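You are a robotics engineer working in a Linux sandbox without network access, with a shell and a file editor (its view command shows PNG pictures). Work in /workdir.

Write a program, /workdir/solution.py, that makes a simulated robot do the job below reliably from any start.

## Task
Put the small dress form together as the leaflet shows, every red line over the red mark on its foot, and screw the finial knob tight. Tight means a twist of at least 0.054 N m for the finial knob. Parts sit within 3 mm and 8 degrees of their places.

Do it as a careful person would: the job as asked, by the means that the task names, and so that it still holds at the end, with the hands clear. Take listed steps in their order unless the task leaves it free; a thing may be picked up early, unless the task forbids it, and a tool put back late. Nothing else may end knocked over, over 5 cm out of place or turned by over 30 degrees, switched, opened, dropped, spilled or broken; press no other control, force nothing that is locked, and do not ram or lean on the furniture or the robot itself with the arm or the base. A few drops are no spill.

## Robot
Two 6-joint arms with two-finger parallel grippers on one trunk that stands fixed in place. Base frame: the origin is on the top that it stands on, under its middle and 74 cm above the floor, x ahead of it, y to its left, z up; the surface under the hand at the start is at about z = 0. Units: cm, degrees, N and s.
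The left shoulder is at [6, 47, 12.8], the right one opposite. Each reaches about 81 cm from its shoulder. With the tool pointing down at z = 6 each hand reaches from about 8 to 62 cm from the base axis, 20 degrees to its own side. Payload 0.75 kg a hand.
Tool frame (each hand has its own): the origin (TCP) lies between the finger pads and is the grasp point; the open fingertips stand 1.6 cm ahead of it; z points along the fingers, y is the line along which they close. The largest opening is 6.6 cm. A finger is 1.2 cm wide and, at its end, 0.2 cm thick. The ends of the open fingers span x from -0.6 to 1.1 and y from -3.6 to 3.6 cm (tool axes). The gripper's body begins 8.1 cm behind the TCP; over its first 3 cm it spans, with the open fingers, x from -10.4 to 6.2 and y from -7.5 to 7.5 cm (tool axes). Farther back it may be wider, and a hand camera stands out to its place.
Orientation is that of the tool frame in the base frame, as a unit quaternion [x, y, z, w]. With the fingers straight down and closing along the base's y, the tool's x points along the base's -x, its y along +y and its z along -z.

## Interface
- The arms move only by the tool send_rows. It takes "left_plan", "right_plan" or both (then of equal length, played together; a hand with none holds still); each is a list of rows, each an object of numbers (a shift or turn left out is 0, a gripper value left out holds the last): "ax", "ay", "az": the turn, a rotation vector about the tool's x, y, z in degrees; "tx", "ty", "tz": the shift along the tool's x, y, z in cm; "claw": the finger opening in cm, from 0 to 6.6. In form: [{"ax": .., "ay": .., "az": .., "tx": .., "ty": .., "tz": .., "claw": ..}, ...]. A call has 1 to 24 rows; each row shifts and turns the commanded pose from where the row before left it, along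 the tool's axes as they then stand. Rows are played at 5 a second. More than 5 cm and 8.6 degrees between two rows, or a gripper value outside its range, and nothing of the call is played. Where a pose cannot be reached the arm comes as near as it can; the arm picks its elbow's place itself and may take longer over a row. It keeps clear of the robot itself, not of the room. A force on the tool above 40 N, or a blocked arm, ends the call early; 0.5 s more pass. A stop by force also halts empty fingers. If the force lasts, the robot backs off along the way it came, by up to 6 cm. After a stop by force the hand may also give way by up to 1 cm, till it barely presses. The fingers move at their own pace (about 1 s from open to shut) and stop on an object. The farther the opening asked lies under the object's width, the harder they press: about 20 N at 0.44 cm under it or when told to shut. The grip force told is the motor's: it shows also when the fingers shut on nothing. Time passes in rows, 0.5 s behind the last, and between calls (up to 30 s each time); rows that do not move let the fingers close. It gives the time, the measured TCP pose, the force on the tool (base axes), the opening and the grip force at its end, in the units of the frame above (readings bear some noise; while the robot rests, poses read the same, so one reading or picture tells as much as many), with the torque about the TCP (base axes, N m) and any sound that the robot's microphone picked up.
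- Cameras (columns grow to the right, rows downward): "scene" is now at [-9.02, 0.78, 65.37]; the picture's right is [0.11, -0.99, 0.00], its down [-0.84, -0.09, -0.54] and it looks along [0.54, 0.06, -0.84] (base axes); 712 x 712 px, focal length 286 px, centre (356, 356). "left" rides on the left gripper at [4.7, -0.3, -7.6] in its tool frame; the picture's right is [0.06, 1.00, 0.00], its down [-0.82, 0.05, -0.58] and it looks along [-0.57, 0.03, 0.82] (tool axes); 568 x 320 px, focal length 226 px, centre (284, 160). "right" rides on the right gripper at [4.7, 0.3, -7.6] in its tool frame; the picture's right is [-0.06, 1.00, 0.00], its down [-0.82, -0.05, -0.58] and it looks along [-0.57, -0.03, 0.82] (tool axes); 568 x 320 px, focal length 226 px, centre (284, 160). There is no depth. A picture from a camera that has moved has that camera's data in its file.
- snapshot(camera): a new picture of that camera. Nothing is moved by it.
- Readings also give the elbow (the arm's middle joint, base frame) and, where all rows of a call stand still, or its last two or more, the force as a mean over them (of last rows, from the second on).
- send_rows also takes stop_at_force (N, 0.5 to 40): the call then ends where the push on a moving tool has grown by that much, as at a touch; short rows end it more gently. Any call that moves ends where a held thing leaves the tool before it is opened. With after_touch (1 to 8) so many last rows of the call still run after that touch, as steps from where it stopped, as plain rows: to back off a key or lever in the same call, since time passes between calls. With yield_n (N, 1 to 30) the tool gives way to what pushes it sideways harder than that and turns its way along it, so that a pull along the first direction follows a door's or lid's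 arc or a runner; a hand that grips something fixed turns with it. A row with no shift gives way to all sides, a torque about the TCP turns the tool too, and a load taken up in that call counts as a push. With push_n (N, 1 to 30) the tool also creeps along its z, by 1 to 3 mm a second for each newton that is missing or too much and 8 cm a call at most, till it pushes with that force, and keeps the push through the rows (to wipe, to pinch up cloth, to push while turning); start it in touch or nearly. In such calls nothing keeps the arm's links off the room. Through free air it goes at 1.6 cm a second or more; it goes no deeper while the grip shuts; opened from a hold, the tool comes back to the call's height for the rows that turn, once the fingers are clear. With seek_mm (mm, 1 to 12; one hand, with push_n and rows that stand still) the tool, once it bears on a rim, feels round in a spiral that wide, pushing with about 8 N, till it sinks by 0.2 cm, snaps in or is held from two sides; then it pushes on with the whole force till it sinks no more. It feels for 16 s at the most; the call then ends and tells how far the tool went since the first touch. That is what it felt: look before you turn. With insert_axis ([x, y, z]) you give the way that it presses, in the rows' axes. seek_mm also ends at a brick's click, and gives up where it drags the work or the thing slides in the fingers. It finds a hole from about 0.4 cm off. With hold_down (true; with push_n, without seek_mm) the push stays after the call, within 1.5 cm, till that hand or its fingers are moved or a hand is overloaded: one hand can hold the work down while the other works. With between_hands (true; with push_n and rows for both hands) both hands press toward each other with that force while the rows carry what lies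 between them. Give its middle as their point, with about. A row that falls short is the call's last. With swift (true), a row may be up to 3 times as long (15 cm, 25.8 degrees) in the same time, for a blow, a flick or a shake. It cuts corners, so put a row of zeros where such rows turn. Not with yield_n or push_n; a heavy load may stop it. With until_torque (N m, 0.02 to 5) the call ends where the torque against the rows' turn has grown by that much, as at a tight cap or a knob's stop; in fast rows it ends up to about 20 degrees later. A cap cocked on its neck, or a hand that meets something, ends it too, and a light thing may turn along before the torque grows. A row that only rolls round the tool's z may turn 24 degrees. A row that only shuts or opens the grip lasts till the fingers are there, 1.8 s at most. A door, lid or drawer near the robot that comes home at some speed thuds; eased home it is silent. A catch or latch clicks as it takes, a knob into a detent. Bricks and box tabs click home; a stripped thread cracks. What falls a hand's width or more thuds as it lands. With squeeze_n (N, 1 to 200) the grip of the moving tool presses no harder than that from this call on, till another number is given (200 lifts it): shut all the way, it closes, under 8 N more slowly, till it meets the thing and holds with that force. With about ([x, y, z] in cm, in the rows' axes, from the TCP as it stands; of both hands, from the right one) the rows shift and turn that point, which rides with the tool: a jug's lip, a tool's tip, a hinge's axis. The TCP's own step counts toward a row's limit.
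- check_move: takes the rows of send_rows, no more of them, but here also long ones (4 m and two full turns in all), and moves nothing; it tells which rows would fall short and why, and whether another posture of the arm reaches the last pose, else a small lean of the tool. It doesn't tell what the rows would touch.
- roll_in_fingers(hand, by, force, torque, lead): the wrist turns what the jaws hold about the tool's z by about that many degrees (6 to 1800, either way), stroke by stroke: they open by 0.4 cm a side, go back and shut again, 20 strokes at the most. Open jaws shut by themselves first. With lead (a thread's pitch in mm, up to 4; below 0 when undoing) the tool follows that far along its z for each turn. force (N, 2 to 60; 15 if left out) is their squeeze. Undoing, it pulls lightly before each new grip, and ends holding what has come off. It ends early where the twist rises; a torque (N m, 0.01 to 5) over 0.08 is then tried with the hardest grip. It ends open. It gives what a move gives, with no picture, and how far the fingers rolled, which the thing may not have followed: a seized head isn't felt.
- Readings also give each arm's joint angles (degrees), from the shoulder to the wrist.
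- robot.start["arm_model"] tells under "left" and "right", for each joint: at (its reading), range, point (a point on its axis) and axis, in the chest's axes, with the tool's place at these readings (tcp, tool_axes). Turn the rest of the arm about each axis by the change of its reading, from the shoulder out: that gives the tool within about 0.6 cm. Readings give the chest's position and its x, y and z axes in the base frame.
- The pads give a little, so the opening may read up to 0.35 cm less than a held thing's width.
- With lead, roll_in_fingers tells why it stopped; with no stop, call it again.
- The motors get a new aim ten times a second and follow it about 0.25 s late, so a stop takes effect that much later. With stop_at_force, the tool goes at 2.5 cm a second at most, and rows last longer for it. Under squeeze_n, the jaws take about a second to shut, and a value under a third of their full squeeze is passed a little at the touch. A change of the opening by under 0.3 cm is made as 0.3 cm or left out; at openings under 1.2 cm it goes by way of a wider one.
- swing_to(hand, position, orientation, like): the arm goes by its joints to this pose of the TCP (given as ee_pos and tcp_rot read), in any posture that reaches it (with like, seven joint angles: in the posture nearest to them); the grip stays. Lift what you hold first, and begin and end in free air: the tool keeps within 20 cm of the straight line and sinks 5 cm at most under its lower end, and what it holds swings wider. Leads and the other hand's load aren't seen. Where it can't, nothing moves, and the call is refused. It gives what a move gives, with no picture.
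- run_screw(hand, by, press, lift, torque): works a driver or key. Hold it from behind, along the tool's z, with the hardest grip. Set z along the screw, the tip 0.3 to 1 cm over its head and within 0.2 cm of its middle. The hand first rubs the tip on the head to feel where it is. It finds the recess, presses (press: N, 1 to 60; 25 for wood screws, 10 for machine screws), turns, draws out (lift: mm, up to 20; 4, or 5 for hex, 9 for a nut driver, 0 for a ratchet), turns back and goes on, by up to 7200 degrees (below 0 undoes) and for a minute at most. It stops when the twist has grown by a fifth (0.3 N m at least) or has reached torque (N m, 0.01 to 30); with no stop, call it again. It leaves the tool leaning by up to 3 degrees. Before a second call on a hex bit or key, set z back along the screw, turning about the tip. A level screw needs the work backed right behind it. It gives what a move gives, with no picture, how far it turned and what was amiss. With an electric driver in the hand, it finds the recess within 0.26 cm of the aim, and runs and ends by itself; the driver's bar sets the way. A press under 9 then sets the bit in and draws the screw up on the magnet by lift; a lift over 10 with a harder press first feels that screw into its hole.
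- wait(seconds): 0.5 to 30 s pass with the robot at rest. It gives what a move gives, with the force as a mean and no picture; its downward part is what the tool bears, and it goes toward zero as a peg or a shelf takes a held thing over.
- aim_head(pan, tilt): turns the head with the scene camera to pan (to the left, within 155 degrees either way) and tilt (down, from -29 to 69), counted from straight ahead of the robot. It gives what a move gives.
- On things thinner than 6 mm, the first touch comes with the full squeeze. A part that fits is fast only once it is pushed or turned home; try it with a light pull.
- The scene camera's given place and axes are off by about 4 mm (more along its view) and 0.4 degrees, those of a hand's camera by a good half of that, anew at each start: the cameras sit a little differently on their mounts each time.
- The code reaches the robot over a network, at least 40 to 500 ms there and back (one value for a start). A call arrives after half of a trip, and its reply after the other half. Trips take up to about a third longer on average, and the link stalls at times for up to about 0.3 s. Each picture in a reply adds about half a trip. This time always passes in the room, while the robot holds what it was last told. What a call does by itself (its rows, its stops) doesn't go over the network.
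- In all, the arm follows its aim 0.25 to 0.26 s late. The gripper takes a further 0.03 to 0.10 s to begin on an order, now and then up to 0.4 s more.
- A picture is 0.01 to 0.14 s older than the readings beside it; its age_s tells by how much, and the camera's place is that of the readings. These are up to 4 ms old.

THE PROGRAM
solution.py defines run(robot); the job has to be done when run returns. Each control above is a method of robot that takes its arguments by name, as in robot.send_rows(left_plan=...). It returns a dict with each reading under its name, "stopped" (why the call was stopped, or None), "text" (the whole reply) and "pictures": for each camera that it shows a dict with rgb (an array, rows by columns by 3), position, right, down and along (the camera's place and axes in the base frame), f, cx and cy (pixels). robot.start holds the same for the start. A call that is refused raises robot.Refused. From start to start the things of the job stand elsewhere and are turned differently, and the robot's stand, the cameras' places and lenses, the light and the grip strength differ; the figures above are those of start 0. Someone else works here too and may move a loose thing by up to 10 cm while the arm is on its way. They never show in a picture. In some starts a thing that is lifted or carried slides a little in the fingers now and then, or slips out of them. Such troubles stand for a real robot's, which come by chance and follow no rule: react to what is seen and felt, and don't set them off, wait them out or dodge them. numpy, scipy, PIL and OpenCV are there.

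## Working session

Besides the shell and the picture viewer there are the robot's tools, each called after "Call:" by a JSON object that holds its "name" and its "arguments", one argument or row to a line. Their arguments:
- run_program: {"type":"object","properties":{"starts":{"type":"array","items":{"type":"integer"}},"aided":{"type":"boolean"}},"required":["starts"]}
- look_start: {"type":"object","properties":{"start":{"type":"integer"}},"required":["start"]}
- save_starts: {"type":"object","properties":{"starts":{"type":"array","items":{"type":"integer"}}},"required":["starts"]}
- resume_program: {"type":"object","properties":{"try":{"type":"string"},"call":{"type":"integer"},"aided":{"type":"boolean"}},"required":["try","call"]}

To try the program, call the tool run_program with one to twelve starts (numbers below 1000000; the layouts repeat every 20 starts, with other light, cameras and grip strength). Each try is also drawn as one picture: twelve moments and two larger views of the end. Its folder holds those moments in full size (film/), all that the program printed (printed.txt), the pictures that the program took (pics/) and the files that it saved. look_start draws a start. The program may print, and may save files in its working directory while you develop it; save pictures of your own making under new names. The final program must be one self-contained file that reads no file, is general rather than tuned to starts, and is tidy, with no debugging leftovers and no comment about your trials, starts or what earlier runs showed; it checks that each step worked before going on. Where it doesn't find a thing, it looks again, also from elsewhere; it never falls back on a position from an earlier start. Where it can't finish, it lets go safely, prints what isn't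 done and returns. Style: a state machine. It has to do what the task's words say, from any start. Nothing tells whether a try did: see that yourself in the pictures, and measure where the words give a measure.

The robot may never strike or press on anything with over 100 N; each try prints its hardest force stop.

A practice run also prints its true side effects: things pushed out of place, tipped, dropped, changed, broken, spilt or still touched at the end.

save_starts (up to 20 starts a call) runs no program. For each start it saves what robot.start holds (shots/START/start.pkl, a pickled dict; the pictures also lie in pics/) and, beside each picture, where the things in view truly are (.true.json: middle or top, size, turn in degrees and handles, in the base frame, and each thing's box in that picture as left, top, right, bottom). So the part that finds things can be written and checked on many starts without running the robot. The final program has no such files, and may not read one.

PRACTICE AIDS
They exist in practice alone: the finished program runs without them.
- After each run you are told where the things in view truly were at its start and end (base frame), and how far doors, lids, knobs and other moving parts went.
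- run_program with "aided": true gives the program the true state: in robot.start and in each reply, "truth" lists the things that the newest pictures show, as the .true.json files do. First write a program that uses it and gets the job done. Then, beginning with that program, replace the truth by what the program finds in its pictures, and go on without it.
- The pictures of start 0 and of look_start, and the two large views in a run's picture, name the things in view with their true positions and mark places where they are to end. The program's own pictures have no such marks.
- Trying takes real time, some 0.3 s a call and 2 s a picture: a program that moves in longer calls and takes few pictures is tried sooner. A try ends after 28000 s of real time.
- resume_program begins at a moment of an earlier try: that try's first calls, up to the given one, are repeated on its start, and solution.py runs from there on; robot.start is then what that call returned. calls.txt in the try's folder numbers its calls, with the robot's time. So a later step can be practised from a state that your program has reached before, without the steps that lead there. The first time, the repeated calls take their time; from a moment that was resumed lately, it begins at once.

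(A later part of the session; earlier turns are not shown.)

```bash
cd /workdir; cat src/d_kinematics.py src/e_belief.py src/f_parts.py
```

```text
# ----------------------------------------------------------------------------
# Arm kinematics. Joints: waist, shoulder, elbow, forearm roll, wrist pitch, wrist roll
# ----------------------------------------------------------------------------

SIDES = ("left", "right")
SHOULDERS = {"left": np.array([6.0, 47.0, 12.8]), "right": np.array([6.0, -47.0, 12.8])}
UPPER_ARM, FOREARM, HAND = 30.594, 30.0, 19.97
JOINT_AXES = (2, 1, 1, 2, 1, 2)
LINKS = (0.0, UPPER_ARM, FOREARM, 0.0, 0.0, HAND)
# Narrower than the joints' ranges: the arm stays bent and the wrist off its singularity.
JOINT_MIN = np.array([-150.0, -45.0, 24.0, -150.0, 12.0, -168.0])
JOINT_MAX = np.array([150.0, 77.0, 155.0, 150.0, 120.0, 168.0])


def turns(axis, degrees):
    """A stack of turns about one axis."""
    c, s = np.cos(np.radians(degrees)), np.sin(np.radians(degrees))
    i, j = (axis + 1) % 3, (axis + 2) % 3
    out = np.zeros(np.shape(degrees) + (4, 4))
    out[..., axis, axis] = out[..., 3, 3] = 1
    out[..., i, i], out[..., i, j], out[..., j, i], out[..., j, j] = c, -s, s, c
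    return out


def link_frames(side, joints):
    """The frame at the far end of each link; the last is the tool's. Takes stacks, too."""
    frames, frame = [], shift(*SHOULDERS[side])
    for k, (axis, length) in enumerate(zip(JOINT_AXES, LINKS)):
        frame = frame @ turns(axis, joints[..., k]) @ shift(z=length)
        frames.append(frame)
    return frames


def tool_at(side, joints):
    return link_frames(side, joints)[-1]


def joints_for(side, tool):
    """Joint angles, elbow up, for tool poses. Out of reach the arm is stretched."""
    wrist = tool[..., :3, 3] - HAND * tool[..., :3, 2] - SHOULDERS[side]
    span = norm(wrist)
    waist = np.degrees(np.arctan2(wrist[..., 1], wrist[..., 0]))
    lean = np.degrees(np.arctan2(norm(wrist[..., :2]), wrist[..., 2]))

    def corner(near, far):
        return np.degrees(np.arccos(np.clip((near ** 2 + span ** 2 - far ** 2) / (2 * near * span), -1, 1)))

    shoulder, forearm = lean - corner(UPPER_ARM, FOREARM), lean + corner(FOREARM, UPPER_ARM)
    rest = turns(1, -forearm) @ turns(2, -waist) @ tool
    return np.stack([waist, shoulder, forearm - shoulder,
                     np.degrees(np.arctan2(rest[..., 1, 2], rest[..., 0, 2])),
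                     np.degrees(np.arccos(np.clip(rest[..., 2, 2], -1, 1))),
                     np.degrees(np.arctan2(rest[..., 2, 1], -rest[..., 2, 0]))], -1)


def joint_margin(joints):
    return np.minimum(joints - JOINT_MIN, JOINT_MAX - joints).min(-1)


def jacobian(side, joints):
    """Maps joint steps to the tool's pose step."""
    frames = link_frames(side, joints)
    pivots = [SHOULDERS[side]] + [frame[:3, 3] for frame in frames[:-1]]
    axes = np.array([frame[:3, axis] for frame, axis in zip(frames, JOINT_AXES)])
    return np.r_[np.radians(np.cross(axes, frames[-1][:3, 3] - pivots)).T, axes.T]


def leverage(side, joints):
    """The levers (cm) by which the arm's own weight and a load in the hand turn each joint."""
    frames = link_frames(side, joints + np.r_[np.zeros((1, 6)), np.eye(6)])
    elbow, wrist, tool = (frames[k][:, 2, 3] for k in (1, 2, 5))
    heights = np.array([0.31 * elbow + 0.52 * wrist + 0.17 * tool, tool])
    return np.degrees(heights[:, :1] - heights[:, 1:])


def pointing(azimuth, tilt):
    """A tool that leans from straight down toward azimuth, its camera trailing."""
    return turn(2, azimuth) @ turn(1, 180 - tilt)
# ----------------------------------------------------------------------------
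# One Kalman filter over the arms' calibration, the cameras and all things
# ----------------------------------------------------------------------------

JOINT_PLAY = np.array([0.05, 0.07, 0.07, 0.35, 0.15, 0.2])


def axes_of(T):
    return np.kron(np.eye(2), T[:3, :3])


class Belief:
    """Named frames, each relative to the base or to a parent frame.

    The frames "left" and "right" are the tools. They follow from the joint readings,
    the arm's stand, the joints' constant errors and their play.
    """

    def __init__(self):
        self.slots, self.values, self.parents, self.joints = {}, {}, {}, {}
        self.covariance = np.zeros((0, 0))
        for side in SIDES:
            self.reset(side + " stand", shift(*SHOULDERS[side]), spread(0.5, 0.7))
            self.reset(side + " errors", np.zeros(6), 2.0 ** 2 * np.eye(6))
            self.reset(side + " play", np.zeros(6), np.diag(JOINT_PLAY ** 2))

    def reset(self, name, value, covariance, parent=None):
        if name not in self.slots:
            self.slots[name] = slice(len(self.covariance), len(self.covariance) + 6)
            self.covariance = np.pad(self.covariance, (0, 6))
        slot = self.slots[name]
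        self.covariance[slot] = self.covariance[:, slot] = 0
        self.covariance[slot, slot] = covariance
        self.values[name], self.parents[name] = value, parent

    def loosen(self, name, covariance):
        self.covariance[self.slots[name], self.slots[name]] += covariance

    def attach(self, name, parent):
        """Lets a frame ride on another parent from now on, where it is."""
        self.values[name], rows = self.relation(name, parent)
        change = np.eye(len(self.covariance))
        change[self.slots[name]] = rows
        self.covariance = change @ self.covariance @ change.T
        self.parents[name] = parent

    def read_joints(self, side, joints):
        """Takes a reading. The farther the arm has gone, the less is known of its play."""
        kept = np.exp(-abs(joints - self.joints.get(side, joints)).sum() / 20)
        slot = self.slots[side + " play"]
        self.covariance[slot] *= kept
        self.covariance[:, slot] *= kept
        self.covariance[slot, slot] += (1 - kept ** 2) * np.diag(JOINT_PLAY ** 2)
        self.values[side + " play"] *= kept
        self.joints[side] = joints

    def stand(self, side):
        return self.values[side + " stand"] @ shift(*-SHOULDERS[side])

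    def errors(self, side):
        return self.values[side + " errors"] + self.values[side + " play"]

    def locate(self, name):
        """A frame's pose in the base frame, and how it changes with the state."""
        rows = np.zeros((6, len(self.covariance)))
        if name is None:
            return np.eye(4), rows
        if name in SIDES:
            stand, joints = self.stand(name), self.joints[name] + self.errors(name)
            place = stand @ tool_at(name, joints)
            rows[:, self.slots[name + " stand"]] = lever(place[:3, 3] - carry(stand, SHOULDERS[name]))
            for part in (" errors", " play"):
                rows[:, self.slots[name + part]] = axes_of(stand) @ jacobian(name, joints)
            return place, rows
        base, base_rows = self.locate(self.parents[name])
        place = base @ self.values[name]
        rows[:, self.slots[name]] = axes_of(base)
        return place, rows + lever(place[:3, 3] - base[:3, 3]) @ base_rows

    def relation(self, name, reference):
        place, rows = self.locate(name)
        base, base_rows = self.locate(reference)
        rows = rows - lever(place[:3, 3] - base[:3, 3]) @ base_rows
        return inverse(base) @ place, axes_of(base).T @ rows

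    def place(self, name, reference=None):
        return self.relation(name, reference)[0]

    def expect(self, name, reference):
        """A frame's pose relative to another, with its covariance."""
        place, rows = self.relation(name, reference)
        return place, rows @ self.covariance @ rows.T

    def absorb(self, name, camera, fit, floor):
        """Takes in what a camera has measured of a frame, but no finer than floor."""
        soften = np.linalg.inv(np.eye(6) + fit.information @ floor)
        self.update(name, camera, fit.pose, soften @ fit.information, soften @ fit.pull)

    def insist(self, name, reference, place, covariance):
        """Takes in that a frame is at about this pose, as contact demands."""
        self.update(name, reference, place, np.linalg.inv(covariance), np.zeros(6))

    def update(self, name, reference, place, information, pull):
        expected, rows = self.relation(name, reference)
        shared = self.covariance @ rows.T
        gain = shared @ np.linalg.inv(np.eye(6) + information @ rows @ shared)
        self.covariance -= gain @ information @ shared.T
        self.covariance = (self.covariance + self.covariance.T) / 2
        step = gain @ (pull + information @ offset(place, expected))
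        for other, slot in self.slots.items():
            value = self.values[other]
            self.values[other] = nudged(value, step[slot]) if value.ndim == 2 else value + step[slot]
# ----------------------------------------------------------------------------
# The kit, the work board and the gripper
# ----------------------------------------------------------------------------

PEG_HALF, PEG_HEIGHT, CHAMFER, SOCKET_HALF = 0.6, 1.2, 0.15, 0.64
BOARD_SIZE = np.array([80.0, 32.0, 0.9])
FINGERTIP = np.array([0.37, 0.0, 1.6])  # midway between the fingers' end edges
FULL_OPENING = 6.6
ROUND = 24

# Cuts through the torso: height, half width, depth in front, depth behind, swell of the bust.
TORSO = np.array([
    (0.0, 4.15, 2.54, 2.75, 0.00), (0.7, 4.27, 2.65, 2.88, 0.00), (1.4, 4.29, 2.65, 2.90, 0.00),
    (2.1, 4.27, 2.63, 2.88, 0.00), (3.0, 4.17, 2.58, 2.81, 0.00), (4.0, 3.96, 2.46, 2.65, 0.00),
    (4.8, 3.79, 2.42, 2.55, 0.00), (5.6, 3.46, 2.29, 2.33, 0.00), (6.5, 3.16, 2.16, 2.11, 0.00),
    (7.4, 2.96, 2.06, 1.95, 0.00), (8.2, 3.09, 2.18, 2.04, 0.02), (9.0, 3.24, 2.34, 2.11, 0.16),
    (9.7, 3.38, 2.53, 2.19, 0.39), (10.3, 3.47, 2.66, 2.26, 0.60), (10.9, 3.56, 2.65, 2.34, 0.64),
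    (11.6, 3.67, 2.49, 2.36, 0.42), (12.1, 3.89, 2.43, 2.35, 0.21), (12.6, 4.09, 2.31, 2.27, 0.04),
    (13.1, 4.26, 2.11, 2.15, 0.00), (13.5, 4.26, 1.96, 2.05, 0.00), (13.9, 3.78, 1.77, 1.88, 0.00),
    (14.3, 3.08, 1.59, 1.68, 0.00), (14.7, 2.24, 1.44, 1.49, 0.00), (15.0, 1.28, 1.34, 1.32, 0.00)])
TORSO_CUT = PchipInterpolator(TORSO[:, 0], TORSO[:, 1:].T, axis=1)


def section_shape(low, high):
    def surface(angle, z):
        width, front, back, swell = TORSO_CUT(low + z)
        x, y = np.cos(angle), np.sin(angle)
        front = front + swell * np.exp(-((abs(x) - 0.42) / 0.35) ** 2)
        return np.stack(np.broadcast_arrays(width * x, np.where(y < 0, front, back) * y, z), -1)

    height = high - low
    shape = Shape(height + PEG_HEIGHT)
    shape.add_solid(surface(ANGLES, np.linspace(0, height, 25)[:, None]))
    shape.add_peg(PEG_HALF, height, shape.height, CHAMFER)
    shape.add_socket(SOCKET_HALF, 0, -1)
    z = np.linspace(0.2, height - 0.2, 16)
    for degrees in (-90, -120, -60, 0, 60, 120, 180):
        angle = np.radians(degrees)
        points = surface(angle, z)
        normals = unit(np.cross(surface(angle + 0.01, z) - points, surface(angle, z + 0.01) - points))
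        shape.add_line(points + 0.02 * normals, normals, RED_LINE if degrees == -90 else DARK_LINE)
        if degrees == -90:
            shape.red = points, normals
    return shape


def foot_shape():
    shape = Shape(2.8)
    dome = [(5.53, 0.99), (3.6, 1.35), (2.6, 1.51), (0.9, 1.6)]
    shape.add_lathe([(5.56, 0), (5.6, 0.7), dome[0]], dome)
    shape.add_peg(PEG_HALF, 1.6, 2.8, CHAMFER)
    for x in (-0.15, 0.15):
        shape.add_line(between((x, -2.2, 1.63), (x, -5.2, 1.21), 12), UP, CREASE)
    shape.red = between((0, -2.4, 1.6), (0, -5.0, 1.24), 12), UP
    return shape


def column_shape():
    shape = Shape(7.8)
    shape.add_lathe([(1.59, 0), (1.61, 1.0), (1.08, 1.85), (0.95, 2.46), (0.95, 4.37), (1.29, 5.0), (1.3, 5.6)])
    shape.add_peg(PEG_HALF, 5.6, 7.8, CHAMFER)
    shape.add_socket(SOCKET_HALF, 0, -1)
    return shape


def cage_shape():
    shape = Shape(4.2)
    shape.add_solid([ring(1, z) * (4.05, 2.58, 1) for z in np.linspace(3.21, 4.19, 5)])
    shape.add_socket(SOCKET_HALF, 4.19, 1)
    shape.add_socket(SOCKET_HALF, 3.21, -1)
    shape.add_line(ring(1, 0.08) * (4.41, 2.9, 1), 0 * UP, DARK_LINE)
    for angle in np.radians(np.arange(0, 360, 36)):
        way = np.array([np.cos(angle), np.sin(angle), 1])
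        shape.add_line(between(way * (4.38, 2.88, 0.3), way * (3.81, 2.34, 3.2), 6), 0 * UP, DARK_LINE)
    return shape


def neck_shape():
    shape = Shape(3.2)
    shape.add_lathe([(1.34, 0), (1.22, 2.0)], [(1.3, 2.0), (1.3, 2.2)])
    shape.add_lathe([(0.28, 2.2), (0.28, 3.1), (0.18, 3.2)])
    shape.add_socket(SOCKET_HALF, 0, -1)
    return shape


def knob_shape():
    shape = Shape(2.57)
    shape.add_lathe([(1.19, 0), (1.3, 0.14), (1.32, 1.1), (1.24, 1.38)], [(1.24, 1.38), (0.58, 1.71)],
                    [(0.58, 1.71), (0.66, 1.99), (0.62, 2.13), (0.24, 2.48), (0.02, 2.57)])
    return shape


def board_shape():
    shape = Shape(BOARD_SIZE[2])
    top = shape.height
    for x in range(-39, 37, 5):
        shape.add_line(between((x, -15, top), (x, 15, top), 45), UP, LIGHT_LINE)
    for y in range(-15, 16, 5):
        shape.add_line(between((-39, y, top), (39, y, top), 117), UP, LIGHT_LINE)
    return shape


def finger_corners(opening, sign):
    """Along one finger's outline: outer root, outer tip, both inner tips, inner root."""
    corners = np.array([(1.62, 1.77, -2.1), (0.86, 0.16, 1.6), (0.86, 0.0, 1.6),
                        (-0.12, 0.0, 1.6), (-1.78, 0.47, -3.1)])
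    return (corners + (0, opening / 2, 0)) * (1, sign, 1)


def fingers_shape(opening):
    shape = Shape(LAYER)
    for sign in (1, -1):
        corners = finger_corners(opening, sign)
        for k, count in ((0, 16), (2, 6), (3, 16)):
            shape.add_line(between(corners[k], corners[k + 1], count)[::-sign], 0 * UP, OUTLINE)
    return shape


def hand_balls(opening):
    """Balls (x, y, z, radius) that enclose the gripper, in the tool frame."""
    finger = [(0.37, 0.1, 1.15, 0.48), (0.35, 0.45, 0.2, 0.9), (0.25, 0.9, -1.5, 1.5),
              (0.1, 1.3, -3.5, 2.3), (0.1, 1.6, -6.0, 3.1)]
    balls = [(x, sign * (opening / 2 + y), z, r) for x, y, z, r in finger for sign in (1, -1)]
    balls += [(0, y, -10.0, 3.3) for y in (-5.2, -2.6, 0, 2.6, 5.2)]
    balls += [(4.9, 0, -8.0, 2.0), (-8.0, 0, -11.0, 3.8), (-4.0, 0, -12.5, 2.8),
              (0, 0, -14.5, 3.6), (0, 0, -18.5, 4.0)]
    return np.array(balls)


@dataclass
class Pinch:
    """A place on a part's axis where the fingers can take it."""
    height: float
    width: float
    depth: float  # how far the fingertips go past it when they come along the axis
    sides: int  # from how many sides
    most_tilt: int  # from the axis
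    across: float = FINGERTIP[0]  # where it lies along the tool's x
    cost: float = 0.0


@dataclass
class Part:
    name: str
    shape: Shape
    pinches: list
    carrier: str  # the part whose peg or stud it goes on
    seat: float  # the height of its underside on that part
    symmetry: int = 1  # how many turns about its axis fit alike
    sink: float = PEG_HEIGHT  # how far it goes down over the peg
    mouth: float = 0.0  # the height of its socket's mouth

    @cached_property
    def radius(self):
        return float(norm(self.shape.skin[:, :2]).max())

    @cached_property
    def middle(self):
        return UP * self.shape.height / 2


def make_kit():
    def peg(base):
        return Pinch(base + PEG_HEIGHT / 2, 2 * PEG_HALF, 0.35, 4, 60)

    def section(name, low, high, carrier, seat):
        return Part(name, section_shape(low, high), [peg(high - low)], carrier, seat)

    shaft = Pinch(3.4, 1.9, 0.8, ROUND, 135, cost=2)
    parts = [Part("foot", foot_shape(), [peg(1.6)], "board", BOARD_SIZE[2]),
             Part("column", column_shape(), [Pinch(6.6, 2 * PEG_HALF, 0.55, 4, 60), shaft], "foot", 1.6, 4),
             Part("hem cage", cage_shape(), [Pinch(3.7, 5.16, 0.45, 2, 45)], "column", 2.4, 2, 2.2, 3.2),
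             section("hip", 0.0, 4.0, "column", 6.6),
             section("waist", 4.0, 7.4, "hip", 4.0),
             section("bust", 7.4, 11.6, "waist", 3.4),
             section("shoulder", 11.6, 15.0, "bust", 4.2),
             Part("neck", neck_shape(), [Pinch(1.3, 2.55, 0.8, ROUND, 180)], "shoulder", 3.4, 4),
             Part("knob", knob_shape(), [Pinch(1.0, 2.64, 0.7, ROUND, 180, across=0)], "neck", 2.2, ROUND, 1.0)]
    return {part.name: part for part in parts}


KIT = make_kit()
ORDER = list(KIT)
BOARD = board_shape()
```

```bash
cd /workdir; cat src/g_arm.py src/h_rig.py
```

```text
# ----------------------------------------------------------------------------
# Driving one arm
# ----------------------------------------------------------------------------

# Degrees by which a joint trails its command: friction, and sag for each cm of lever.
FRICTION = np.array([0.15, 0.05, 0.3, 0.08, 0.17, 0.1])
FRICTION_BY_LEVER = np.array([0, 0.017, 0, 0, 0, 0])
SAG_BY_LEVER = np.array([0, 0.031, 0.009, 0.14, 0.02, 0])
FOOT_SAG_BY_LEVER = 0.024
LEAST_STEP = np.array([0.03, 0.03, 0.04, 0.08, 0.07, 0.15])
ROWS_PER_CALL = 24


class Trouble(Exception):
    """A step did not go as it should."""


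def tool_reading(reply, side):
    return pose(Rotation.from_quat(reply[side + "_tcp_rot"]).as_matrix(), reply[side + "_ee_pos"])


def row_between(before, after):
    step = inverse(before) @ after
    values = np.r_[step[:3, 3], Rotation.from_matrix(step[:3, :3]).as_rotvec(degrees=True)]
    return dict(zip(("tx", "ty", "tz", "ax", "ay", "az"), map(float, values)))


class Arm:
    """Moves an arm through joint angles as they are read, leading each joint by its lag.

    The lag is a sag plus friction against the last motion; both are refined from the readings.
    """

    def __init__(self, rig, side):
        self.rig, self.side = rig, side
        self.opening = FULL_OPENING
        self.held = None
        self.bearing_foot = False
        self.command = None
        self.lag = np.zeros((6, 2))
        self.lag_doubt = np.tile(np.diag([0.2, 0.04]) ** 2, (6, 1, 1))

    @property
    def joints(self):
        return self.rig.belief.joints[self.side]

    @property
    def tool(self):
        return self.rig.belief.place(self.side)

    @property
    def load(self):
        """Points of what the hand holds, in the tool frame."""
        if self.held is None:
            return np.zeros((0, 3))
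        return carry(self.rig.belief.values[self.held], KIT[self.held].shape.skin)

    def joints_to(self, tool):
        """The readings at which the tool truly is at these poses."""
        belief = self.rig.belief
        return joints_for(self.side, inverse(belief.stand(self.side)) @ tool) - belief.errors(self.side)

    def frames(self, joints):
        belief = self.rig.belief
        stand = belief.stand(self.side)
        return [stand @ frame for frame in link_frames(self.side, joints + belief.errors(self.side))]

    def balls(self, joints, opening=None):
        """Middles and radii of balls round the arm, the hand and its load."""
        frames = self.frames(joints)
        hand, load = hand_balls(self.opening if opening is None else opening), self.load
        hand = np.r_[hand, np.c_[load, np.full(len(load), 0.05)]]
        tool, elbow, wrist = frames[-1], frames[1][..., None, :3, 3], frames[2][..., None, :3, 3]
        middles = hand[:, :3] @ np.swapaxes(tool[..., :3, :3], -1, -2) + tool[..., None, :3, 3]
        t = np.linspace(0, 1, 7)[:, None]
        limbs = [elbow + t * (wrist - elbow), elbow + t[1:4] * (SHOULDERS[self.side] - elbow)]
        return np.concatenate([*limbs, middles], -2), np.r_[[4.2] * 10, hand[:, 3]]

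    def lowest(self, joints):
        middles, radii = self.balls(joints)
        return (middles[..., 2] - radii).min(-1)

    def take_command(self):
        """Has the robot take a known command, from which later rows are counted."""
        command = self.joints + self.lead(self.joints, 0)
        tool = tool_at(self.side, command)
        self.rig.call("swing_to", hand=self.side, position=tool[:3, 3].tolist(),
                      orientation=Rotation.from_matrix(tool[:3, :3]).as_quat().tolist())
        self.command = command

    def send(self, rows, **options):
        reply = self.rig.call("send_rows", **{self.side + "_plan": rows}, **options)
        if reply["stopped"]:
            self.command = None
            raise Trouble(f"the {self.side} arm was {reply['stopped']}")

    def lead(self, joints, way):
        own, load = leverage(self.side, joints)
        sag = SAG_BY_LEVER * own + FOOT_SAG_BY_LEVER * load * self.bearing_foot
        friction = FRICTION + FRICTION_BY_LEVER * abs(own)
        return self.lag[:, 0] - sag + way * (friction + self.lag[:, 1])

    def drive(self, path, learn=True):
        """Plays a row for each of these joint angles. Nothing is learnt from moves in touch."""
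        if self.command is None:
            self.take_command()
        before, way = self.joints, np.zeros(6)
        last, commands = before, []
        for joints in path:
            moves = abs(joints - last) > LEAST_STEP
            way, last = np.where(moves, np.sign(joints - last), way), np.where(moves, joints, last)
            commands.append(joints + self.lead(joints, way))
        poses = [tool_at(self.side, self.command)]
        for command in commands:
            step = offset(tool_at(self.side, command), poses[-1])
            parts = int(max(norm(step[:3]) / 4.8, norm(step[3:]) / 8.4)) + 1
            poses += [nudged(poses[-1], step * k / parts) for k in range(1, parts + 1)]
        rows = list(map(row_between, poses, poses[1:]))
        for k in range(0, len(rows), ROWS_PER_CALL):
            self.send(rows[k:k + ROWS_PER_CALL])
        self.command = commands[-1]
        if learn:
            self.learn_lag(path[-1] - self.joints, way, abs(path[-1] - before).sum())

    def learn_lag(self, shortfall, way, travel):
        self.lag[:, 0] *= np.exp(-travel / 150)
        self.lag_doubt[:, 0, 0] += (0.04 + 0.002 * min(travel, 60)) ** 2
        for k in np.flatnonzero(way):
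            row = np.array([1, way[k]])
            shared = self.lag_doubt[k] @ row
            gain = shared / (row @ shared + 0.08 ** 2)
            self.lag[k] += gain * np.clip(shortfall[k], -0.6, 0.6)
            self.lag_doubt[k] -= np.outer(gain, shared)

    def paced(self, path, speed):
        """Rows along a dense path that gather speed (cm a row) and ease off again."""
        tips = tool_at(self.side, path)[:, :3, 3]
        turned = abs(np.diff(path, axis=0))
        along = np.r_[0, np.cumsum(np.maximum(norm(np.diff(tips, axis=0)), 0.5 * norm(turned)))]
        ends = [0.0]
        while 2 * ends[-1] < along[-1] or len(ends) == 1:
            ends.append(ends[-1] + min(speed, 0.25 * 2 ** (len(ends) - 1)))
        ends = np.array(ends)
        stations = np.r_[ends[1:], 2 * ends[-1] - ends[-2::-1]] * along[-1] / (2 * ends[-1])
        return np.transpose([np.interp(stations, along, column) for column in path.T])

    def straight(self, tool, speed=1.5, learn=True):
        start = self.tool
        step = offset(tool, start)
        path = self.joints_to(np.array([nudged(start, step * t) for t in np.linspace(0, 1, 12)]))
        if joint_margin(path[-1]) < -6 or abs(np.diff(path, axis=0)).max() > 20:
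            raise Trouble(f"the {self.side} arm cannot go straight there")
        self.drive(self.paced(path, speed), learn)

    def miss(self, tool, point=FINGERTIP):
        """How far a point of the tool is from where it would be at this pose, and the angles."""
        now = self.tool
        return np.r_[carry(now, point) - carry(tool, point), offset(now, tool)[3:]]

    def settle(self, tool, within, point=FINGERTIP, tries=6):
        """Corrects until the point is within so much sideways, in height and in angle."""
        for attempt in range(tries):
            miss = self.miss(tool, point)
            if (np.array([norm(miss[:2]), abs(miss[2]), norm(miss[3:])]) < within).all():
                return
            if attempt > 1 and norm(miss[:3]) > 0.6:
                raise Trouble(f"the {self.side} hand is held back")
            self.drive([self.joints_to(tool)])

    def travel(self, goal, speed=3.5):
        """Goes round whatever is in the way to these joint angles."""
        stops = self.rig.route(self, goal)
        path = np.concatenate([np.linspace(a, b, 30) for a, b in zip(stops, stops[1:])])
        self.drive(self.paced(path, speed))

    def claw(self, opening):
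        self.send([{"claw": float(min(opening, FULL_OPENING))}, {}])
# ----------------------------------------------------------------------------
# The robot in its room: readings, looks, free space
# ----------------------------------------------------------------------------

TRAVEL_MARGIN = 1.5
PARKED = {"left": np.array([-15.0, 0, 88, 0, 80, 0]), "right": np.array([15.0, 0, 88, 0, 80, 0])}


class Rig:
    def __init__(self, robot):
        self.robot, self.belief = robot, Belief()
        self.arms = {side: Arm(self, side) for side in SIDES}
        self.found = set()  # the parts whose places are known
        self.built = []  # the parts that are in their places
        self.rng = np.random.default_rng(0)
        self.read(robot.start)
        pictures = robot.start["pictures"]
        self.gains = {name: colour_gains(picture["rgb"]) for name, picture in pictures.items()}
        self.mounts = {}
        for side in SIDES:
            told = View(pictures[side], self.gains[side]).told
            self.mounts[side] = inverse(tool_reading(robot.start, side)) @ told
            self.belief.reset(side + " camera", self.mounts[side], spread(0.25, 0.25), side)

    def other(self, arm):
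        return self.arms[SIDES[arm.side == SIDES[0]]]

    def read(self, reply):
        for side, arm in self.arms.items():
            self.belief.read_joints(side, joints_for(side, tool_reading(reply, side)))
            arm.opening = reply[side + "_width"]

    def call(self, control, **arguments):
        try:
            reply = getattr(self.robot, control)(**arguments)
        except self.robot.Refused as refusal:
            raise Trouble(f"{control} was refused: {refusal}") from refusal
        if "left_ee_pos" in reply:
            self.read(reply)
        return reply

    # Looking

    def snapshot(self, camera):
        view = View(self.call("snapshot", camera=camera)["pictures"][camera], self.gains[camera])
        view.camera = camera + " camera"
        if camera in SIDES:
            self.belief.read_joints(camera, joints_for(camera, view.told @ inverse(self.mounts[camera])))
        return view

    def cover_hands(self, view):
        height, width = view.covered.shape
        for side, arm in self.arms.items():
            tool = self.belief.place(side, view.camera)
            for sign in (1, -1):
                corners = finger_corners(arm.opening, sign)
                if view.camera == side + " camera":
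                    spots = view.project(carry(tool, corners))
                    root = spots[3] + (spots[4] - spots[3]) * (height - spots[3, 1]) / (spots[4, 1] - spots[3, 1])
                    edge = width * (sign > 0)
                    view.cover(np.r_[spots[1:4], [root, (edge, height), (edge, 0.39 * height)]])
                    continue
                knuckle = itertools.product((-2.7, 2.9), sign * (arm.opening / 2 + np.array([0.6, 3.0])), (-5.5, -9))
                points = carry(tool, np.r_[corners, corners[3:] + (0, sign * 0.2, 0), list(knuckle)])
                if (points[:, 2] > 1).all():
                    view.cover(view.project(points))

    def look(self, camera):
        """A picture, with the camera's pose set right by the board's grid."""
        view = self.snapshot(camera)
        self.cover_hands(view)
        fit = view.fit(BOARD, *self.belief.expect("board", view.camera), self.bodies(view))
        if fit and fit.support.sum() > 30 and fit.share() > 0.3:
            self.belief.absorb("board", view.camera, fit, spread(0.01, 0.03))
        return view

    def bodies(self, view, but=None):
        return [(KIT[name].shape, self.belief.place(name, view.camera))
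                for name in ORDER if name in self.found and name != but]

    def match(self, view, name):
        return view.fit(KIT[name].shape, *self.belief.expect(name, view.camera), self.bodies(view, name))

    def measure(self, view, name, least=0.5):
        """Updates a part's pose from a picture; tells whether it was seen where expected."""
        fit = self.match(view, name)
        if fit is None or fit.share() < least:
            return False
        self.take_in(view, name, fit)
        return True

    def take_in(self, view, name, fit):
        floor = spread(0.015, 0.2)
        sight = carry(fit.pose, KIT[name].middle)
        floor[:3, :3] += 0.012 ** 2 * np.outer(sight, sight)
        self.belief.absorb(name, view.camera, fit, floor)

    def measure_fingers(self, side):
        view = self.snapshot(side)
        shape = fingers_shape(self.arms[side].opening)
        fit = view.fit(shape, *self.belief.expect(side, view.camera))
        if fit is None or fit.share() < 0.6:
            return False
        self.belief.absorb(side, view.camera, fit, spread(0.03, 0.5))
        return True

    # Free space

    def room_distance(self, points):
        """How far points are from the table, board, leaflet, camera mast and walls."""
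        on_board = carry(inverse(self.belief.place("board")), points)
        beyond = abs(on_board - UP * BOARD_SIZE / 2) - BOARD_SIZE / 2
        board = norm(np.maximum(beyond, 0)) + np.minimum(beyond[..., 2], 0)
        x, y, z = np.moveaxis(carry(inverse(self.belief.place("leaflet")), points), -1, 0)
        leaflet = np.maximum.reduce([abs(x) - 21, z - 27, 0.45 * z - 0.89 * y])
        mast = norm(points[..., :2]) - np.where(points[..., 2] < 12, 6.5, 4)
        walls = np.minimum(62 - abs(points[..., 1]), points[..., 0] + 12)
        return np.minimum.reduce([points[..., 2], board, leaflet, mast, walls])

    def clearance(self, arm, joints, opening=None, ignore=(), other_joints=None):
        """The least gap between the arm at each of these joint angles and all else."""
        middles, radii = arm.balls(joints, opening)
        gaps = self.room_distance(middles)
        other = self.other(arm)
        for name in self.found - {arm.held, other.held, *ignore}:
            local = carry(inverse(self.belief.place(name)), middles)
            near = norm(local) < 16
            gaps[near] = np.minimum(gaps[near], KIT[name].shape.distance(local[near]))
        for shoulder in SHOULDERS.values():
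            base = np.maximum(norm(middles[..., 10:, :2] - shoulder[:2]) - 10, middles[..., 10:, 2] - 17)
            gaps[..., 10:] = np.minimum(gaps[..., 10:], base)
        theirs, their_radii = other.balls(other.joints if other_joints is None else other_joints)
        apart = cdist(middles.reshape(-1, 3), theirs) - their_radii - 1
        return (np.minimum(gaps, apart.min(1).reshape(gaps.shape)) - radii).min(-1)

    def safe_height(self):
        """Above this no loose part can be met, wherever it has been put."""
        return 7.8 if "column" in self.built else 10.0

    def raised(self, arm, joints):
        """Joint angles at the safe height over these, or the same where there is no need or room."""
        rise = self.safe_height() - arm.lowest(joints)
        if rise < 0.5:
            return joints
        tool = arm.frames(joints)[-1]
        inward = unit((SHOULDERS[arm.side] - tool[:3, 3]) * (1, 1, 0))
        for back in (0, 2, 4, 7, 10):
            higher = arm.joints_to(shift(*(rise * UP + back * inward)) @ tool)
            if joint_margin(higher) > -2 and abs(higher - joints).max() < 45 and self.clearance(arm, higher) > 0.7:
                return higher
        return joints

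    def route(self, arm, goal):
        """Joint angles to stop at on a free way from the arm's place to goal."""
        ends = np.array([arm.joints, goal])
        end_tools = arm.frames(ends)[-1]
        end_gaps = self.clearance(arm, ends)
        floor = min(self.safe_height(), *arm.lowest(ends)) - 1

        def free(joints):
            away = cdist(arm.frames(joints)[-1][:, :3, 3], end_tools[:, :3, 3])
            needed = np.minimum((end_gaps - 0.15 + 0.2 * away).min(1), TRAVEL_MARGIN)
            return (self.clearance(arm, joints) > needed) & (arm.lowest(joints) > floor)

        def passable(a, b):
            return free(np.linspace(a, b, 3 + int(abs(b - a).max() / 1.5))).all()

        if passable(*ends):
            return ends
        count = 300
        tools = arm.frames(ends[0] + np.clip(self.rng.uniform(-0.4, 1.4, (count, 1)), 0, 1) * (goal - ends[0]))[-1]
        tools[:, :3, 3] += self.rng.normal((0, 0, 1), 1, (count, 3)) * self.rng.uniform(2, 12, (count, 1))
        stops = arm.joints_to(tools)
        stops = stops[joint_margin(stops) > 0]
        stops = np.r_[ends, stops[free(stops)][:80]]
        lengths = cdist(stops, stops) + 8
        lengths[0, 1] = 0
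        passed = set()
        for _ in range(250):
            before = dijkstra(lengths, indices=0, return_predecessors=True)[1]
            if before[1] < 0:
                break
            way = [1]
            while way[0]:
                way.insert(0, before[way[0]])
            for leg in zip(way, way[1:]):
                if leg not in passed and not passable(*stops[list(leg)]):
                    lengths[leg] = lengths[leg[::-1]] = 0
                    break
                passed.add(leg)
            else:
                return stops[way]
        raise Trouble(f"no free way for the {arm.side} arm")

    def viewpoint(self, arm, target, slopes, distances, cost=None, other_joints=None):
        """Joint angles from which the arm's camera has a free view of target, or None.

        slopes are the degrees by which it may look down; cost rates the azimuths it looks along.
        """
        mount = self.belief.values[arm.side + " camera"]
        options = np.array(list(itertools.product(np.arange(0, 360, 15.0), slopes, distances)))
        tools = []
        for azimuth, slope, distance in options:
            sight = (turn(2, azimuth) @ turn(1, slope))[:3, 0]
            tool = pointing(azimuth, 62 - slope)
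            tools.append(shift(*(target - distance * sight - carry(tool, mount[:3, 3]))) @ tool)
        tools = np.array(tools)
        joints = arm.joints_to(tools)
        costs = abs(joints - arm.joints).max(1) / 100 + abs(joints[:, 3]) / 200
        costs += abs(options[:, 1] - slopes[0]) / 20 + abs(options[:, 2] - distances[0]) / 6
        if cost:
            costs += cost(options[:, 0])
        other = self.other(arm)
        middles, radii = other.balls(other.joints if other_joints is None else other_joints)
        middles, radii = middles[radii > 1.6], radii[radii > 1.6]
        for k in np.argsort(costs):
            if joint_margin(joints[k]) < 2:
                continue
            sight = between(carry(tools[k], mount[:3, 3]), target, 8)
            if (cdist(sight, middles) < radii + 0.5).any():
                continue
            if self.clearance(arm, joints[k], FULL_OPENING, other_joints=other_joints) > TRAVEL_MARGIN:
                return joints[k]
        return None
```

```bash
cd /workdir; cat src/k_plans.py src/m_job.py
```

```text
# ----------------------------------------------------------------------------
# Planning: which hand takes a part how, and where to
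# ----------------------------------------------------------------------------

FINGER_ROOM = 1.5  # how much wider than the part the fingers come to it
BACK_OFF = 3.5  # the straight last stretch to a grip
HOVER = 1.5  # between peg and socket where the carrying ends
EXTRA_MOVE = 2.5  # the cost of putting a part down and taking it up again
SITE_ROOM = 12.5  # what the gripper needs beside the tall form


@dataclass
class Move:
    name: str
    arm: Arm
    grip: np.ndarray  # the tool's pose in the part's frame
    pinch: Pinch
    target: np.ndarray
    fits: bool  # whether it goes on the form, or else on the board


class Grips:
    """All the ways to take a part that lies as it does now."""

    def __init__(self, part, place):
        self.part, self.pinches, poses = part, [], []
        for pinch in part.pinches:
            first = bearing(place[2, :2]) if pinch.sides == ROUND and tilt_of(place) > 5 else 0
            for side in range(pinch.sides):
                for tilt in range(-pinch.most_tilt, pinch.most_tilt + 1, 15):
                    depth = pinch.depth - 0.45 * abs(np.sin(np.radians(tilt)))
                    poses.append(shift(z=pinch.height) @ pointing(first + 360 * side / pinch.sides, tilt)
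                                 @ shift(-pinch.across, 0, depth - FINGERTIP[2]))
                    self.pinches.append(pinch)
        self.poses = np.array(poses)

    def costs(self, rig, arm, places, lift, tilt_cost=1 / 30):
        """For each place and grip, how awkward it is; infinite where it can't be done."""
        tools = np.array(places)[:, None] @ self.poses
        costs = np.full(tools.shape[:2], np.inf)
        parked = PARKED[rig.other(arm).side]
        for pinch in self.part.pinches:
            chosen = (tools[..., 2, 2] < -0.45) & (abs(tools[..., 2, 1]) < 0.3)
            chosen &= np.array([other is pinch for other in self.pinches])
            tool = tools[chosen]
            joints = arm.joints_to(np.array([tool, tool @ shift(z=-BACK_OFF), shift(z=lift) @ tool]))
            margin = np.where(abs(joints - joints[0]).max((0, 2)) < 30, joint_margin(joints).min(0), 0)
            gap = np.zeros(len(tool))
            opening = min(pinch.width + FINGER_ROOM, FULL_OPENING)
            gap[margin > 2] = rig.clearance(arm, joints[:2, margin > 2], opening, [self.part.name], parked).min(0)
            cost = (pinch.cost + tilt_cost * np.degrees(np.arccos(np.minimum(-tool[:, 2, 2], 1)))
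                    + 3 * abs(tool[:, 2, 1]) + 4 / np.maximum(margin, 1) + 0.4 / np.maximum(gap + 0.3, 0.1))
            costs[chosen] = np.where(gap > 0.05, cost, np.inf)
        return costs


def board_spots(rig, rim):
    """Points on the board that keep rim from its edges."""
    xs, ys = (np.linspace(rim - half, half - rim, int(half)) for half in BOARD_SIZE[:2] / 2)
    return carry(rig.belief.place("board"), [(x, y, BOARD_SIZE[2]) for x in xs for y in ys])


def gaps_to(rig, name, spots):
    """How far upright lines through spots are from a part."""
    skin = carry(rig.belief.place(name), KIT[name].shape.skin)
    return cdist(spots[:, :2], skin[:, :2]).min(1)


def crowds(rig, name, spots):
    """Whether a loose part would be in the way of a form at spots, or the form in the way to it."""
    middle = carry(rig.belief.place(name), KIT[name].middle)
    late = ORDER.index(name) > ORDER.index("hip")
    return (gaps_to(rig, name, spots) < KIT["foot"].radius + 1.2) | (late & (norm((spots - middle)[:, :2]) < SITE_ROOM))


def choose_site(rig):
    """A pose for the foot, where one hand can work the knob from above and the other can watch."""
    foot = rig.belief.place("foot")
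    grips = Grips(KIT["foot"], foot)
    spots = board_spots(rig, KIT["foot"].radius + 0.7)
    crowding = sum(EXTRA_MOVE * crowds(rig, name, spots) + 4 / (gaps_to(rig, name, spots) + 1) for name in ORDER[1:])
    best = np.inf, None, None
    for arm in rig.arms.values():
        watcher = SHOULDERS[rig.other(arm).side]
        tops = np.array([shift(*spot) @ shift(z=31.5) @ pointing(bearing(spot - SHOULDERS[arm.side]), 0)
                         for spot in spots])
        margin = joint_margin(arm.joints_to(tops))
        costs = np.where(margin > 3, crowding + norm((spots - watcher)[:, :2]) / 5 + 5 / np.maximum(margin, 1), np.inf)
        costs += min(grips.costs(rig, arm, [foot], 3).min(), 2 * EXTRA_MOVE)
        spot = spots[costs.argmin()]
        if costs.min() < best[0]:
            best = costs.min(), arm, shift(*spot) @ turn(2, bearing(watcher - spot) + 90)
    if best[1] is None:
        raise Trouble("there is no place to build on")
    return best[1:]


def free_spots(rig, name, site):
    """A few spots on the board, well apart, where a part can wait."""
    part = KIT[name]
    spots = board_spots(rig, part.radius + 0.7)
    gaps = np.min([gaps_to(rig, other, spots) for other in rig.found - {name}], axis=0) - part.radius
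    if name != "foot":
        gaps = np.minimum(gaps, norm((spots - site[:3, 3])[:, :2]) - SITE_ROOM + 1)
    reach = np.max([norm((spots - shoulder)[:, :2]) for shoulder in SHOULDERS.values()], axis=0)
    costs = np.where(gaps > 1.5, 6 / np.maximum(gaps, 1) + np.maximum(reach - 52, 0) / 6, np.inf)
    chosen = []
    while len(chosen) < 8 and np.isfinite(costs.min()):
        chosen.append((spots[costs.argmin()], 1 / gaps[costs.argmin()]))
        costs[norm(spots - chosen[-1][0]) < 6] = np.inf
    return chosen


def seat_of(rig, name):
    """The pose that a part is to have on its carrier."""
    part = KIT[name]
    carrier = rig.belief.place(part.carrier) @ shift(z=part.seat)
    astray = wrap(yaw_of(carrier) - yaw_of(rig.belief.place("foot")))
    return levelled(carrier) @ turn(2, -np.clip(astray, -1, 1))


def last_costs(rig, arm, grips, site):
    """The poses in which the part may end, and the costs of bringing it there with each grip."""
    part = grips.part
    if part.name == "foot":
        return [site], grips.costs(rig, arm, [site], 3)
    seats = [seat_of(rig, part.name) @ turn(2, 360 * k / part.symmetry) for k in range(part.symmetry)]
    if part.pinches[0].sides == ROUND:
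        seats = [seats[0] @ turn(2, angle) for angle in range(0, 360, 45)]
    costs = grips.costs(rig, arm, seats, part.sink + HOVER, 1 / 12)
    tools = np.array(seats)[:, None] @ grips.poses
    sight = unit((seats[0][:3, 3] - SHOULDERS[rig.other(arm).side]) * (1, 1, 0))
    costs += 1.5 * (1 - abs(tools[..., :3, 1] @ sight))
    costs[:, [pinch is not part.pinches[0] for pinch in grips.pinches]] = np.inf
    if part.pinches[0].sides == ROUND:
        costs[tools[..., 2, 2] > -0.999] = np.inf
    return seats, costs


def plan_move(rig, name, builder, site, clear_only=False):
    """The first of the few moves that bring a part to its place, or only out of the way."""
    part, place = KIT[name], rig.belief.place(name)
    grips = Grips(part, place)
    arms = list(rig.arms.values())
    ends, end_costs = last_costs(rig, builder, grips, site) if not clear_only else (None, None)
    here = [grips.costs(rig, arm, [place], 3)[0] for arm in arms]
    direct = np.inf if clear_only else here[arms.index(builder)] + end_costs
    if np.min(direct) > 2 * EXTRA_MOVE:
        spots = free_spots(rig, name, site)
        for rests in ([np.eye(4)], [np.eye(4), *lying_rests(part, place)]):
            stops = [shift(*spot) @ turn(2, angle) @ rest for spot, _ in spots
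                     for angle in range(0, 360, 45) for rest in rests]
            if not stops:
                break
            tolls = EXTRA_MOVE + np.repeat([toll for _, toll in spots], len(stops) // len(spots))
            costs = [grips.costs(rig, arm, stops, 3) for arm in arms]
            if clear_only:
                onward = np.array([0 if tilt_of(stop) < 1 else np.inf for stop in stops])
                onward = onward + np.minimum(costs[arms.index(builder)].min(1), 2 * EXTRA_MOVE)
            else:
                onward = (costs[arms.index(builder)] + end_costs.min(0)).min(1)
            for _ in range(2):
                leaving = [(cost + (tolls + onward)[:, None]).min(0) for cost in costs]
                onward = np.min([onward] + [(cost + rest).min(1) for cost, rest in zip(costs, leaving)], axis=0)
            totals = np.array([first + cost + (tolls + onward)[:, None] for first, cost in zip(here, costs)])
            if totals.min() < np.min(direct):
                hand, stop, grip = np.unravel_index(totals.argmin(), totals.shape)
                return Move(name, arms[hand], grips.poses[grip], grips.pinches[grip], stops[stop], False)
            if np.isfinite(np.min(direct)):
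                break
    if not np.isfinite(np.min(direct)):
        raise Trouble(f"no hand can bring the {name} to its place")
    end, grip = np.unravel_index(direct.argmin(), direct.shape)
    return Move(name, builder, grips.poses[grip], grips.pinches[grip], ends[end], name != "foot")


def lying_rests(part, place):
    """The part on its side, with the same side up as now."""
    if part.pinches[-1].sides != ROUND:
        return []
    rot = turn(1, -SIDE_TILTS[part.name]) @ turn(2, -bearing(place[2, :2]))
    skin = carry(rot, part.shape.skin)
    return [shift(-skin[:, 0].mean(), 0, -skin[:, 2].min()) @ rot]


SIDE_TILTS = {"column": 93.5, "neck": 91, "knob": 89}
# ----------------------------------------------------------------------------
# The job
# ----------------------------------------------------------------------------

ON_BOARD = spread((0.3, 0.3, 0.02), (0.2, 0.2, 4))
SEATED = spread((0.03, 0.03, 0.02), (0.2, 0.2, 2.5))
SLID = spread((0.15, 0.03, 0.15), (1.0, 4.0, 2.0))
TWIST = 0.07  # N m
THREAD_LEAD = 1.0  # mm


class State(Enum):
    WAKE, SURVEY, CHOOSE, REACH, GRASP, SET_DOWN, READ_SOCKET, ALIGN, INSERT, RELEASE, SCREW, \
        INSPECT, RECOVER, LEAVE, DONE = range(15)


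class Job:
    def __init__(self, robot):
        self.rig = Rig(robot)
        self.belief = self.rig.belief
        self.builder = self.site = self.move = None
        self.tight = False

    def run(self):
        state = State.WAKE
        while state is not State.DONE:
            try:
                state = getattr(self, state.name.lower())()
            except Trouble as trouble:
                print(f"{state.name}: {trouble}")
                state = State.RECOVER

    # Helpers

    def go(self, arm, goal, speed=3.5):
        """Goes over the loose parts, and down only once they are seen where they were."""
        rig = self.rig
        if norm((tool_at(arm.side, goal) - tool_at(arm.side, arm.joints))[:2, 3]) > 5:
            over = rig.raised(arm, goal)
            for stop in (rig.raised(arm, arm.joints), over):
                if abs(stop - arm.joints).max() > 0.5:
                    arm.travel(stop, speed)
            if over is goal:
                return
            self.watch()
        arm.travel(goal, speed)

    def watch(self):
        pass

    def park(self, arm):
        if abs(arm.joints - PARKED[arm.side]).max() > 3:
            self.go(arm, PARKED[arm.side])

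    def holding(self, target):
        """The tool's pose at which the held part is at target."""
        return target @ inverse(self.belief.values[self.move.name])

    def astray(self, name):
        """A part's step from its seat, in its carrier's frame."""
        part = KIT[name]
        return offset(self.belief.place(name, part.carrier), shift(z=part.seat))

    def jostled(self):
        """Allows for the form's having shifted within its play."""
        self.belief.loosen("foot", spread((0.03, 0.03, 0), (0, 0, 0.5)))
        for name in self.rig.built[1:]:
            self.belief.loosen(name, spread((0.015, 0.015, 0), (0, 0, 1)))

    def look_at_joint(self, arm):
        """Measures the moved part and the top of the form; tells whether both were seen."""
        rig, view = self.rig, self.rig.look(arm.side)
        seen = [rig.measure(view, name, 0.4) for name in (self.move.name, *rig.built[:-3:-1])]
        return seen[0] and any(seen[1:])

    def let_go(self, parent, place, doubt):
        arm, name = self.move.arm, self.move.name
        arm.claw(self.move.pinch.width + FINGER_ROOM)
        arm.held = None
        self.belief.reset(name, place, doubt, parent)
        arm.straight(arm.tool @ shift(z=-BACK_OFF))

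    # States

    def choose(self):
        rig = self.rig
        if rig.built == ORDER:
            return State.INSPECT
        if not rig.built:
            if self.site is None:
                self.builder, self.site = choose_site(rig)
            for name in ORDER[1:]:
                if crowds(rig, name, self.site[None, :3, 3])[0]:
                    self.move = plan_move(rig, name, self.builder, self.site, clear_only=True)
                    return State.REACH
            away = offset(self.belief.place("foot"), self.site)
            if norm(away[:3]) < 1.2 and norm(away[3:]) < 15:
                rig.built.append("foot")
        self.move = plan_move(rig, ORDER[len(rig.built)], self.builder, self.site)
        return State.REACH

    def reach(self):
        rig, arm, name = self.rig, self.move.arm, self.move.name
        self.park(rig.other(arm))
        arm.claw(self.move.pinch.width + FINGER_ROOM)
        self.go(arm, arm.joints_to(self.belief.place(name) @ self.move.grip @ shift(z=-BACK_OFF)))
        self.belief.loosen(name, spread((0.1, 0.1, 0), (0, 0, 1)))
        if not rig.measure(rig.look(arm.side), name):
            rig.found.discard(name)
            raise Trouble(f"the {name} is not where it was")
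        return State.GRASP

    def grasp(self):
        rig, belief, move = self.rig, self.belief, self.move
        arm, name = move.arm, move.name
        near = belief.place(name) @ move.grip @ shift(z=-1.4)
        arm.straight(near)
        arm.settle(near, (0.15, 0.3, 1.5))
        if not rig.measure(rig.look(arm.side), name, 0.4):
            rig.found.discard(name)
            raise Trouble(f"the {name} is not between the fingers")
        tool = belief.place(name) @ move.grip
        arm.straight(tool)
        arm.settle(tool, (0.1, 0.1, 1.0), tries=4)
        arm.claw(0)
        belief.attach(name, arm.side)
        arm.held = name
        if abs(arm.opening - move.pinch.width) > 0.4:
            raise Trouble(f"the fingers did not shut on the {name}")
        belief.loosen(name, spread((0.03, 0.15, 0.03), (1, 0.5, 2)))
        held = belief.values[name]
        centred = shift(y=-carry(held, UP * move.pinch.height)[1]) @ held
        belief.insist(name, arm.side, centred, spread((9, 0.04, 9), 90))
        arm.bearing_foot = name == "foot"
        arm.straight(shift(z=3) @ arm.tool)
        if not rig.measure(rig.look(arm.side), name, 0.4):
            raise Trouble(f"the {name} has not come up with the hand")
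        if not move.fits:
            return State.SET_DOWN
        if name == "neck":
            return State.READ_SOCKET
        self.relabel(inverse(seat_of(rig, name)) @ move.target)
        return State.ALIGN

    def relabel(self, variant):
        """Turns the held part's frame so that it goes on its seat as it would have as that variant."""
        self.belief.values[self.move.name] = self.belief.values[self.move.name] @ turn(2, -yaw_of(variant))

    def set_down(self):
        rig, arm, name, target = self.rig, self.move.arm, self.move.name, self.move.target
        self.go(arm, arm.joints_to(self.holding(shift(z=2) @ target)), 2.5)
        self.belief.loosen(name, SLID)
        if not rig.measure(rig.look(arm.side), name, 0.4):
            raise Trouble(f"the {name} has slid in the fingers")
        near = self.holding(shift(z=0.6) @ target)
        arm.straight(near)
        arm.settle(near, (0.3, 0.12, 1.5))
        arm.straight(self.holding(shift(z=-0.05) @ target), learn=False)
        if arm.bearing_foot:
            arm.bearing_foot = False
            arm.drive([arm.joints], learn=False)
        place = self.belief.place(name)
        place[2, 3] = target[2, 3]
        if tilt_of(target) < 1:
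            place = levelled(place)
        self.let_go("board", inverse(self.belief.place("board")) @ place, ON_BOARD)
        if not rig.measure(rig.look(arm.side), name):
            rig.found.discard(name)
            return State.SURVEY
        return State.CHOOSE

    def read_socket(self):
        """Shows the neck's underside to the other hand's camera, for the turn of its socket."""
        rig, belief, arm = self.rig, self.belief, self.move.arm
        eye = rig.other(arm)
        for x, y, z, tilt in itertools.product((26, 34), (0, 8), (24, 30), (55, 45)):
            spot = np.array([x, y * np.sign(SHOULDERS[arm.side][1]), z])
            facing = bearing(SHOULDERS[eye.side] - spot)
            joints = arm.joints_to(shift(*spot) @ pointing(facing, tilt) @ shift(*-FINGERTIP))
            if joint_margin(joints) < 2 or rig.clearance(arm, joints) < TRAVEL_MARGIN:
                continue
            viewpoint = rig.viewpoint(eye, spot, (0, 8, 16), (15, 17), lambda azimuth:
                                      abs(wrap(azimuth - facing - 180)) / 20, joints)
            if viewpoint is not None:
                break
        else:
            raise Trouble("the neck cannot be shown to the other hand")
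        self.go(arm, joints, 2.5)
        self.go(eye, viewpoint)
        belief.loosen("neck", SLID)
        rig.measure(rig.look(arm.side), "neck", 0.4)
        view = rig.look(eye.side)
        held, shape = belief.values["neck"], KIT["neck"].shape
        expected, covariance = belief.expect("neck", view.camera)
        fits = {angle: view.fit(shape, expected @ turn(2, angle), covariance) for angle in range(0, 90, 6)}
        angle = max(fits, key=lambda angle: fits[angle].share(CREASE) if fits[angle] else 0)
        if fits[angle] is None or fits[angle].share(CREASE) < 0.4:
            raise Trouble("the neck's socket cannot be made out")
        belief.values["neck"] = held @ turn(2, angle)
        belief.loosen("neck", spread(0, (0, 0, 5)))
        rig.measure(view, "neck")
        seat = seat_of(rig, "neck")
        sight = unit((seat[:3, 3] - SHOULDERS[eye.side]) * (1, 1, 0))

        def cost(variant):
            tool = self.holding(seat @ variant)
            return 4 / max(joint_margin(arm.joints_to(tool)), 0.1) - abs(tool[:3, 1] @ sight)

        self.relabel(min((turn(2, 90 * k) for k in range(4)), key=cost))
        self.park(eye)
        return State.ALIGN

    def hover(self, gap):
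        name = self.move.name
        return self.holding(seat_of(self.rig, name) @ shift(z=KIT[name].sink + gap))

    def align(self):
        rig, belief, arm, name = self.rig, self.belief, self.move.arm, self.move.name
        part, eye = KIT[name], rig.other(arm)
        tool = self.hover(0.5)
        joint = carry(seat_of(rig, name), UP * (part.sink + part.mouth))
        closing = bearing(tool[:3, 1])
        viewpoint = rig.viewpoint(eye, joint, (14, 24, 34), (16, 19, 22), lambda azimuth:
                                  abs(wrap(azimuth - closing, 180)) / 40, arm.joints_to(tool))
        if viewpoint is None:
            raise Trouble("the other hand finds no view of the form")
        self.go(arm, arm.joints_to(self.hover(HOVER + part.mouth)), 2.5)
        self.go(eye, viewpoint)
        belief.loosen(name, SLID)
        self.look_at_joint(arm)
        if not self.look_at_joint(eye):
            raise Trouble(f"the {name} and the form are not seen as expected")
        arm.straight(self.hover(0.5))
        mouth = carry(belief.values[name], UP * part.mouth)
        for _ in range(4):
            arm.settle(self.hover(0.3), (0.05, 0.12, 0.6), mouth)
            self.look_at_joint(arm)
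            self.look_at_joint(eye)
            mouth = carry(belief.values[name], UP * part.mouth)
            miss = arm.miss(self.hover(0.3), mouth)
            if norm(miss[:2]) < 0.07 and abs(miss[2]) < 0.2 and norm(miss[3:]) < 1:
                break
        return State.INSERT

    def insert(self):
        arm, name = self.move.arm, self.move.name
        part, eye = KIT[name], self.rig.other(arm)
        mouth = carry(self.belief.values[name], UP * part.mouth)
        for depth in (0.35, 0.7, part.sink - 0.05):
            arm.straight(self.hover(-depth), 0.4, learn=False)
            if arm.miss(self.hover(-depth), mouth)[2] > 0.25:
                break
        self.belief.loosen(name, SLID)
        self.jostled()
        self.look_at_joint(eye)
        if name == "knob":
            return State.SCREW
        if self.astray(name)[2] > part.sink - 0.5:
            arm.straight(self.hover(0.6), learn=False)
            return State.ALIGN
        return State.RELEASE

    def release(self):
        rig, arm, name = self.rig, self.move.arm, self.move.name
        part = KIT[name]
        self.let_go(part.carrier, shift(z=part.seat), SEATED + spread((0, 0, 0.3), 1))
        self.jostled()
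        self.look_at_joint(arm)
        seen = self.look_at_joint(rig.other(arm))
        astray = self.astray(name)
        if not seen or abs(astray[:3]).max() > 0.15 or abs(astray[3:5]).max() > 2:
            raise Trouble(f"the {name} is not seated")
        self.belief.insist(name, part.carrier, shift(z=part.seat), SEATED)
        rig.built.append(name)
        return State.CHOOSE
```

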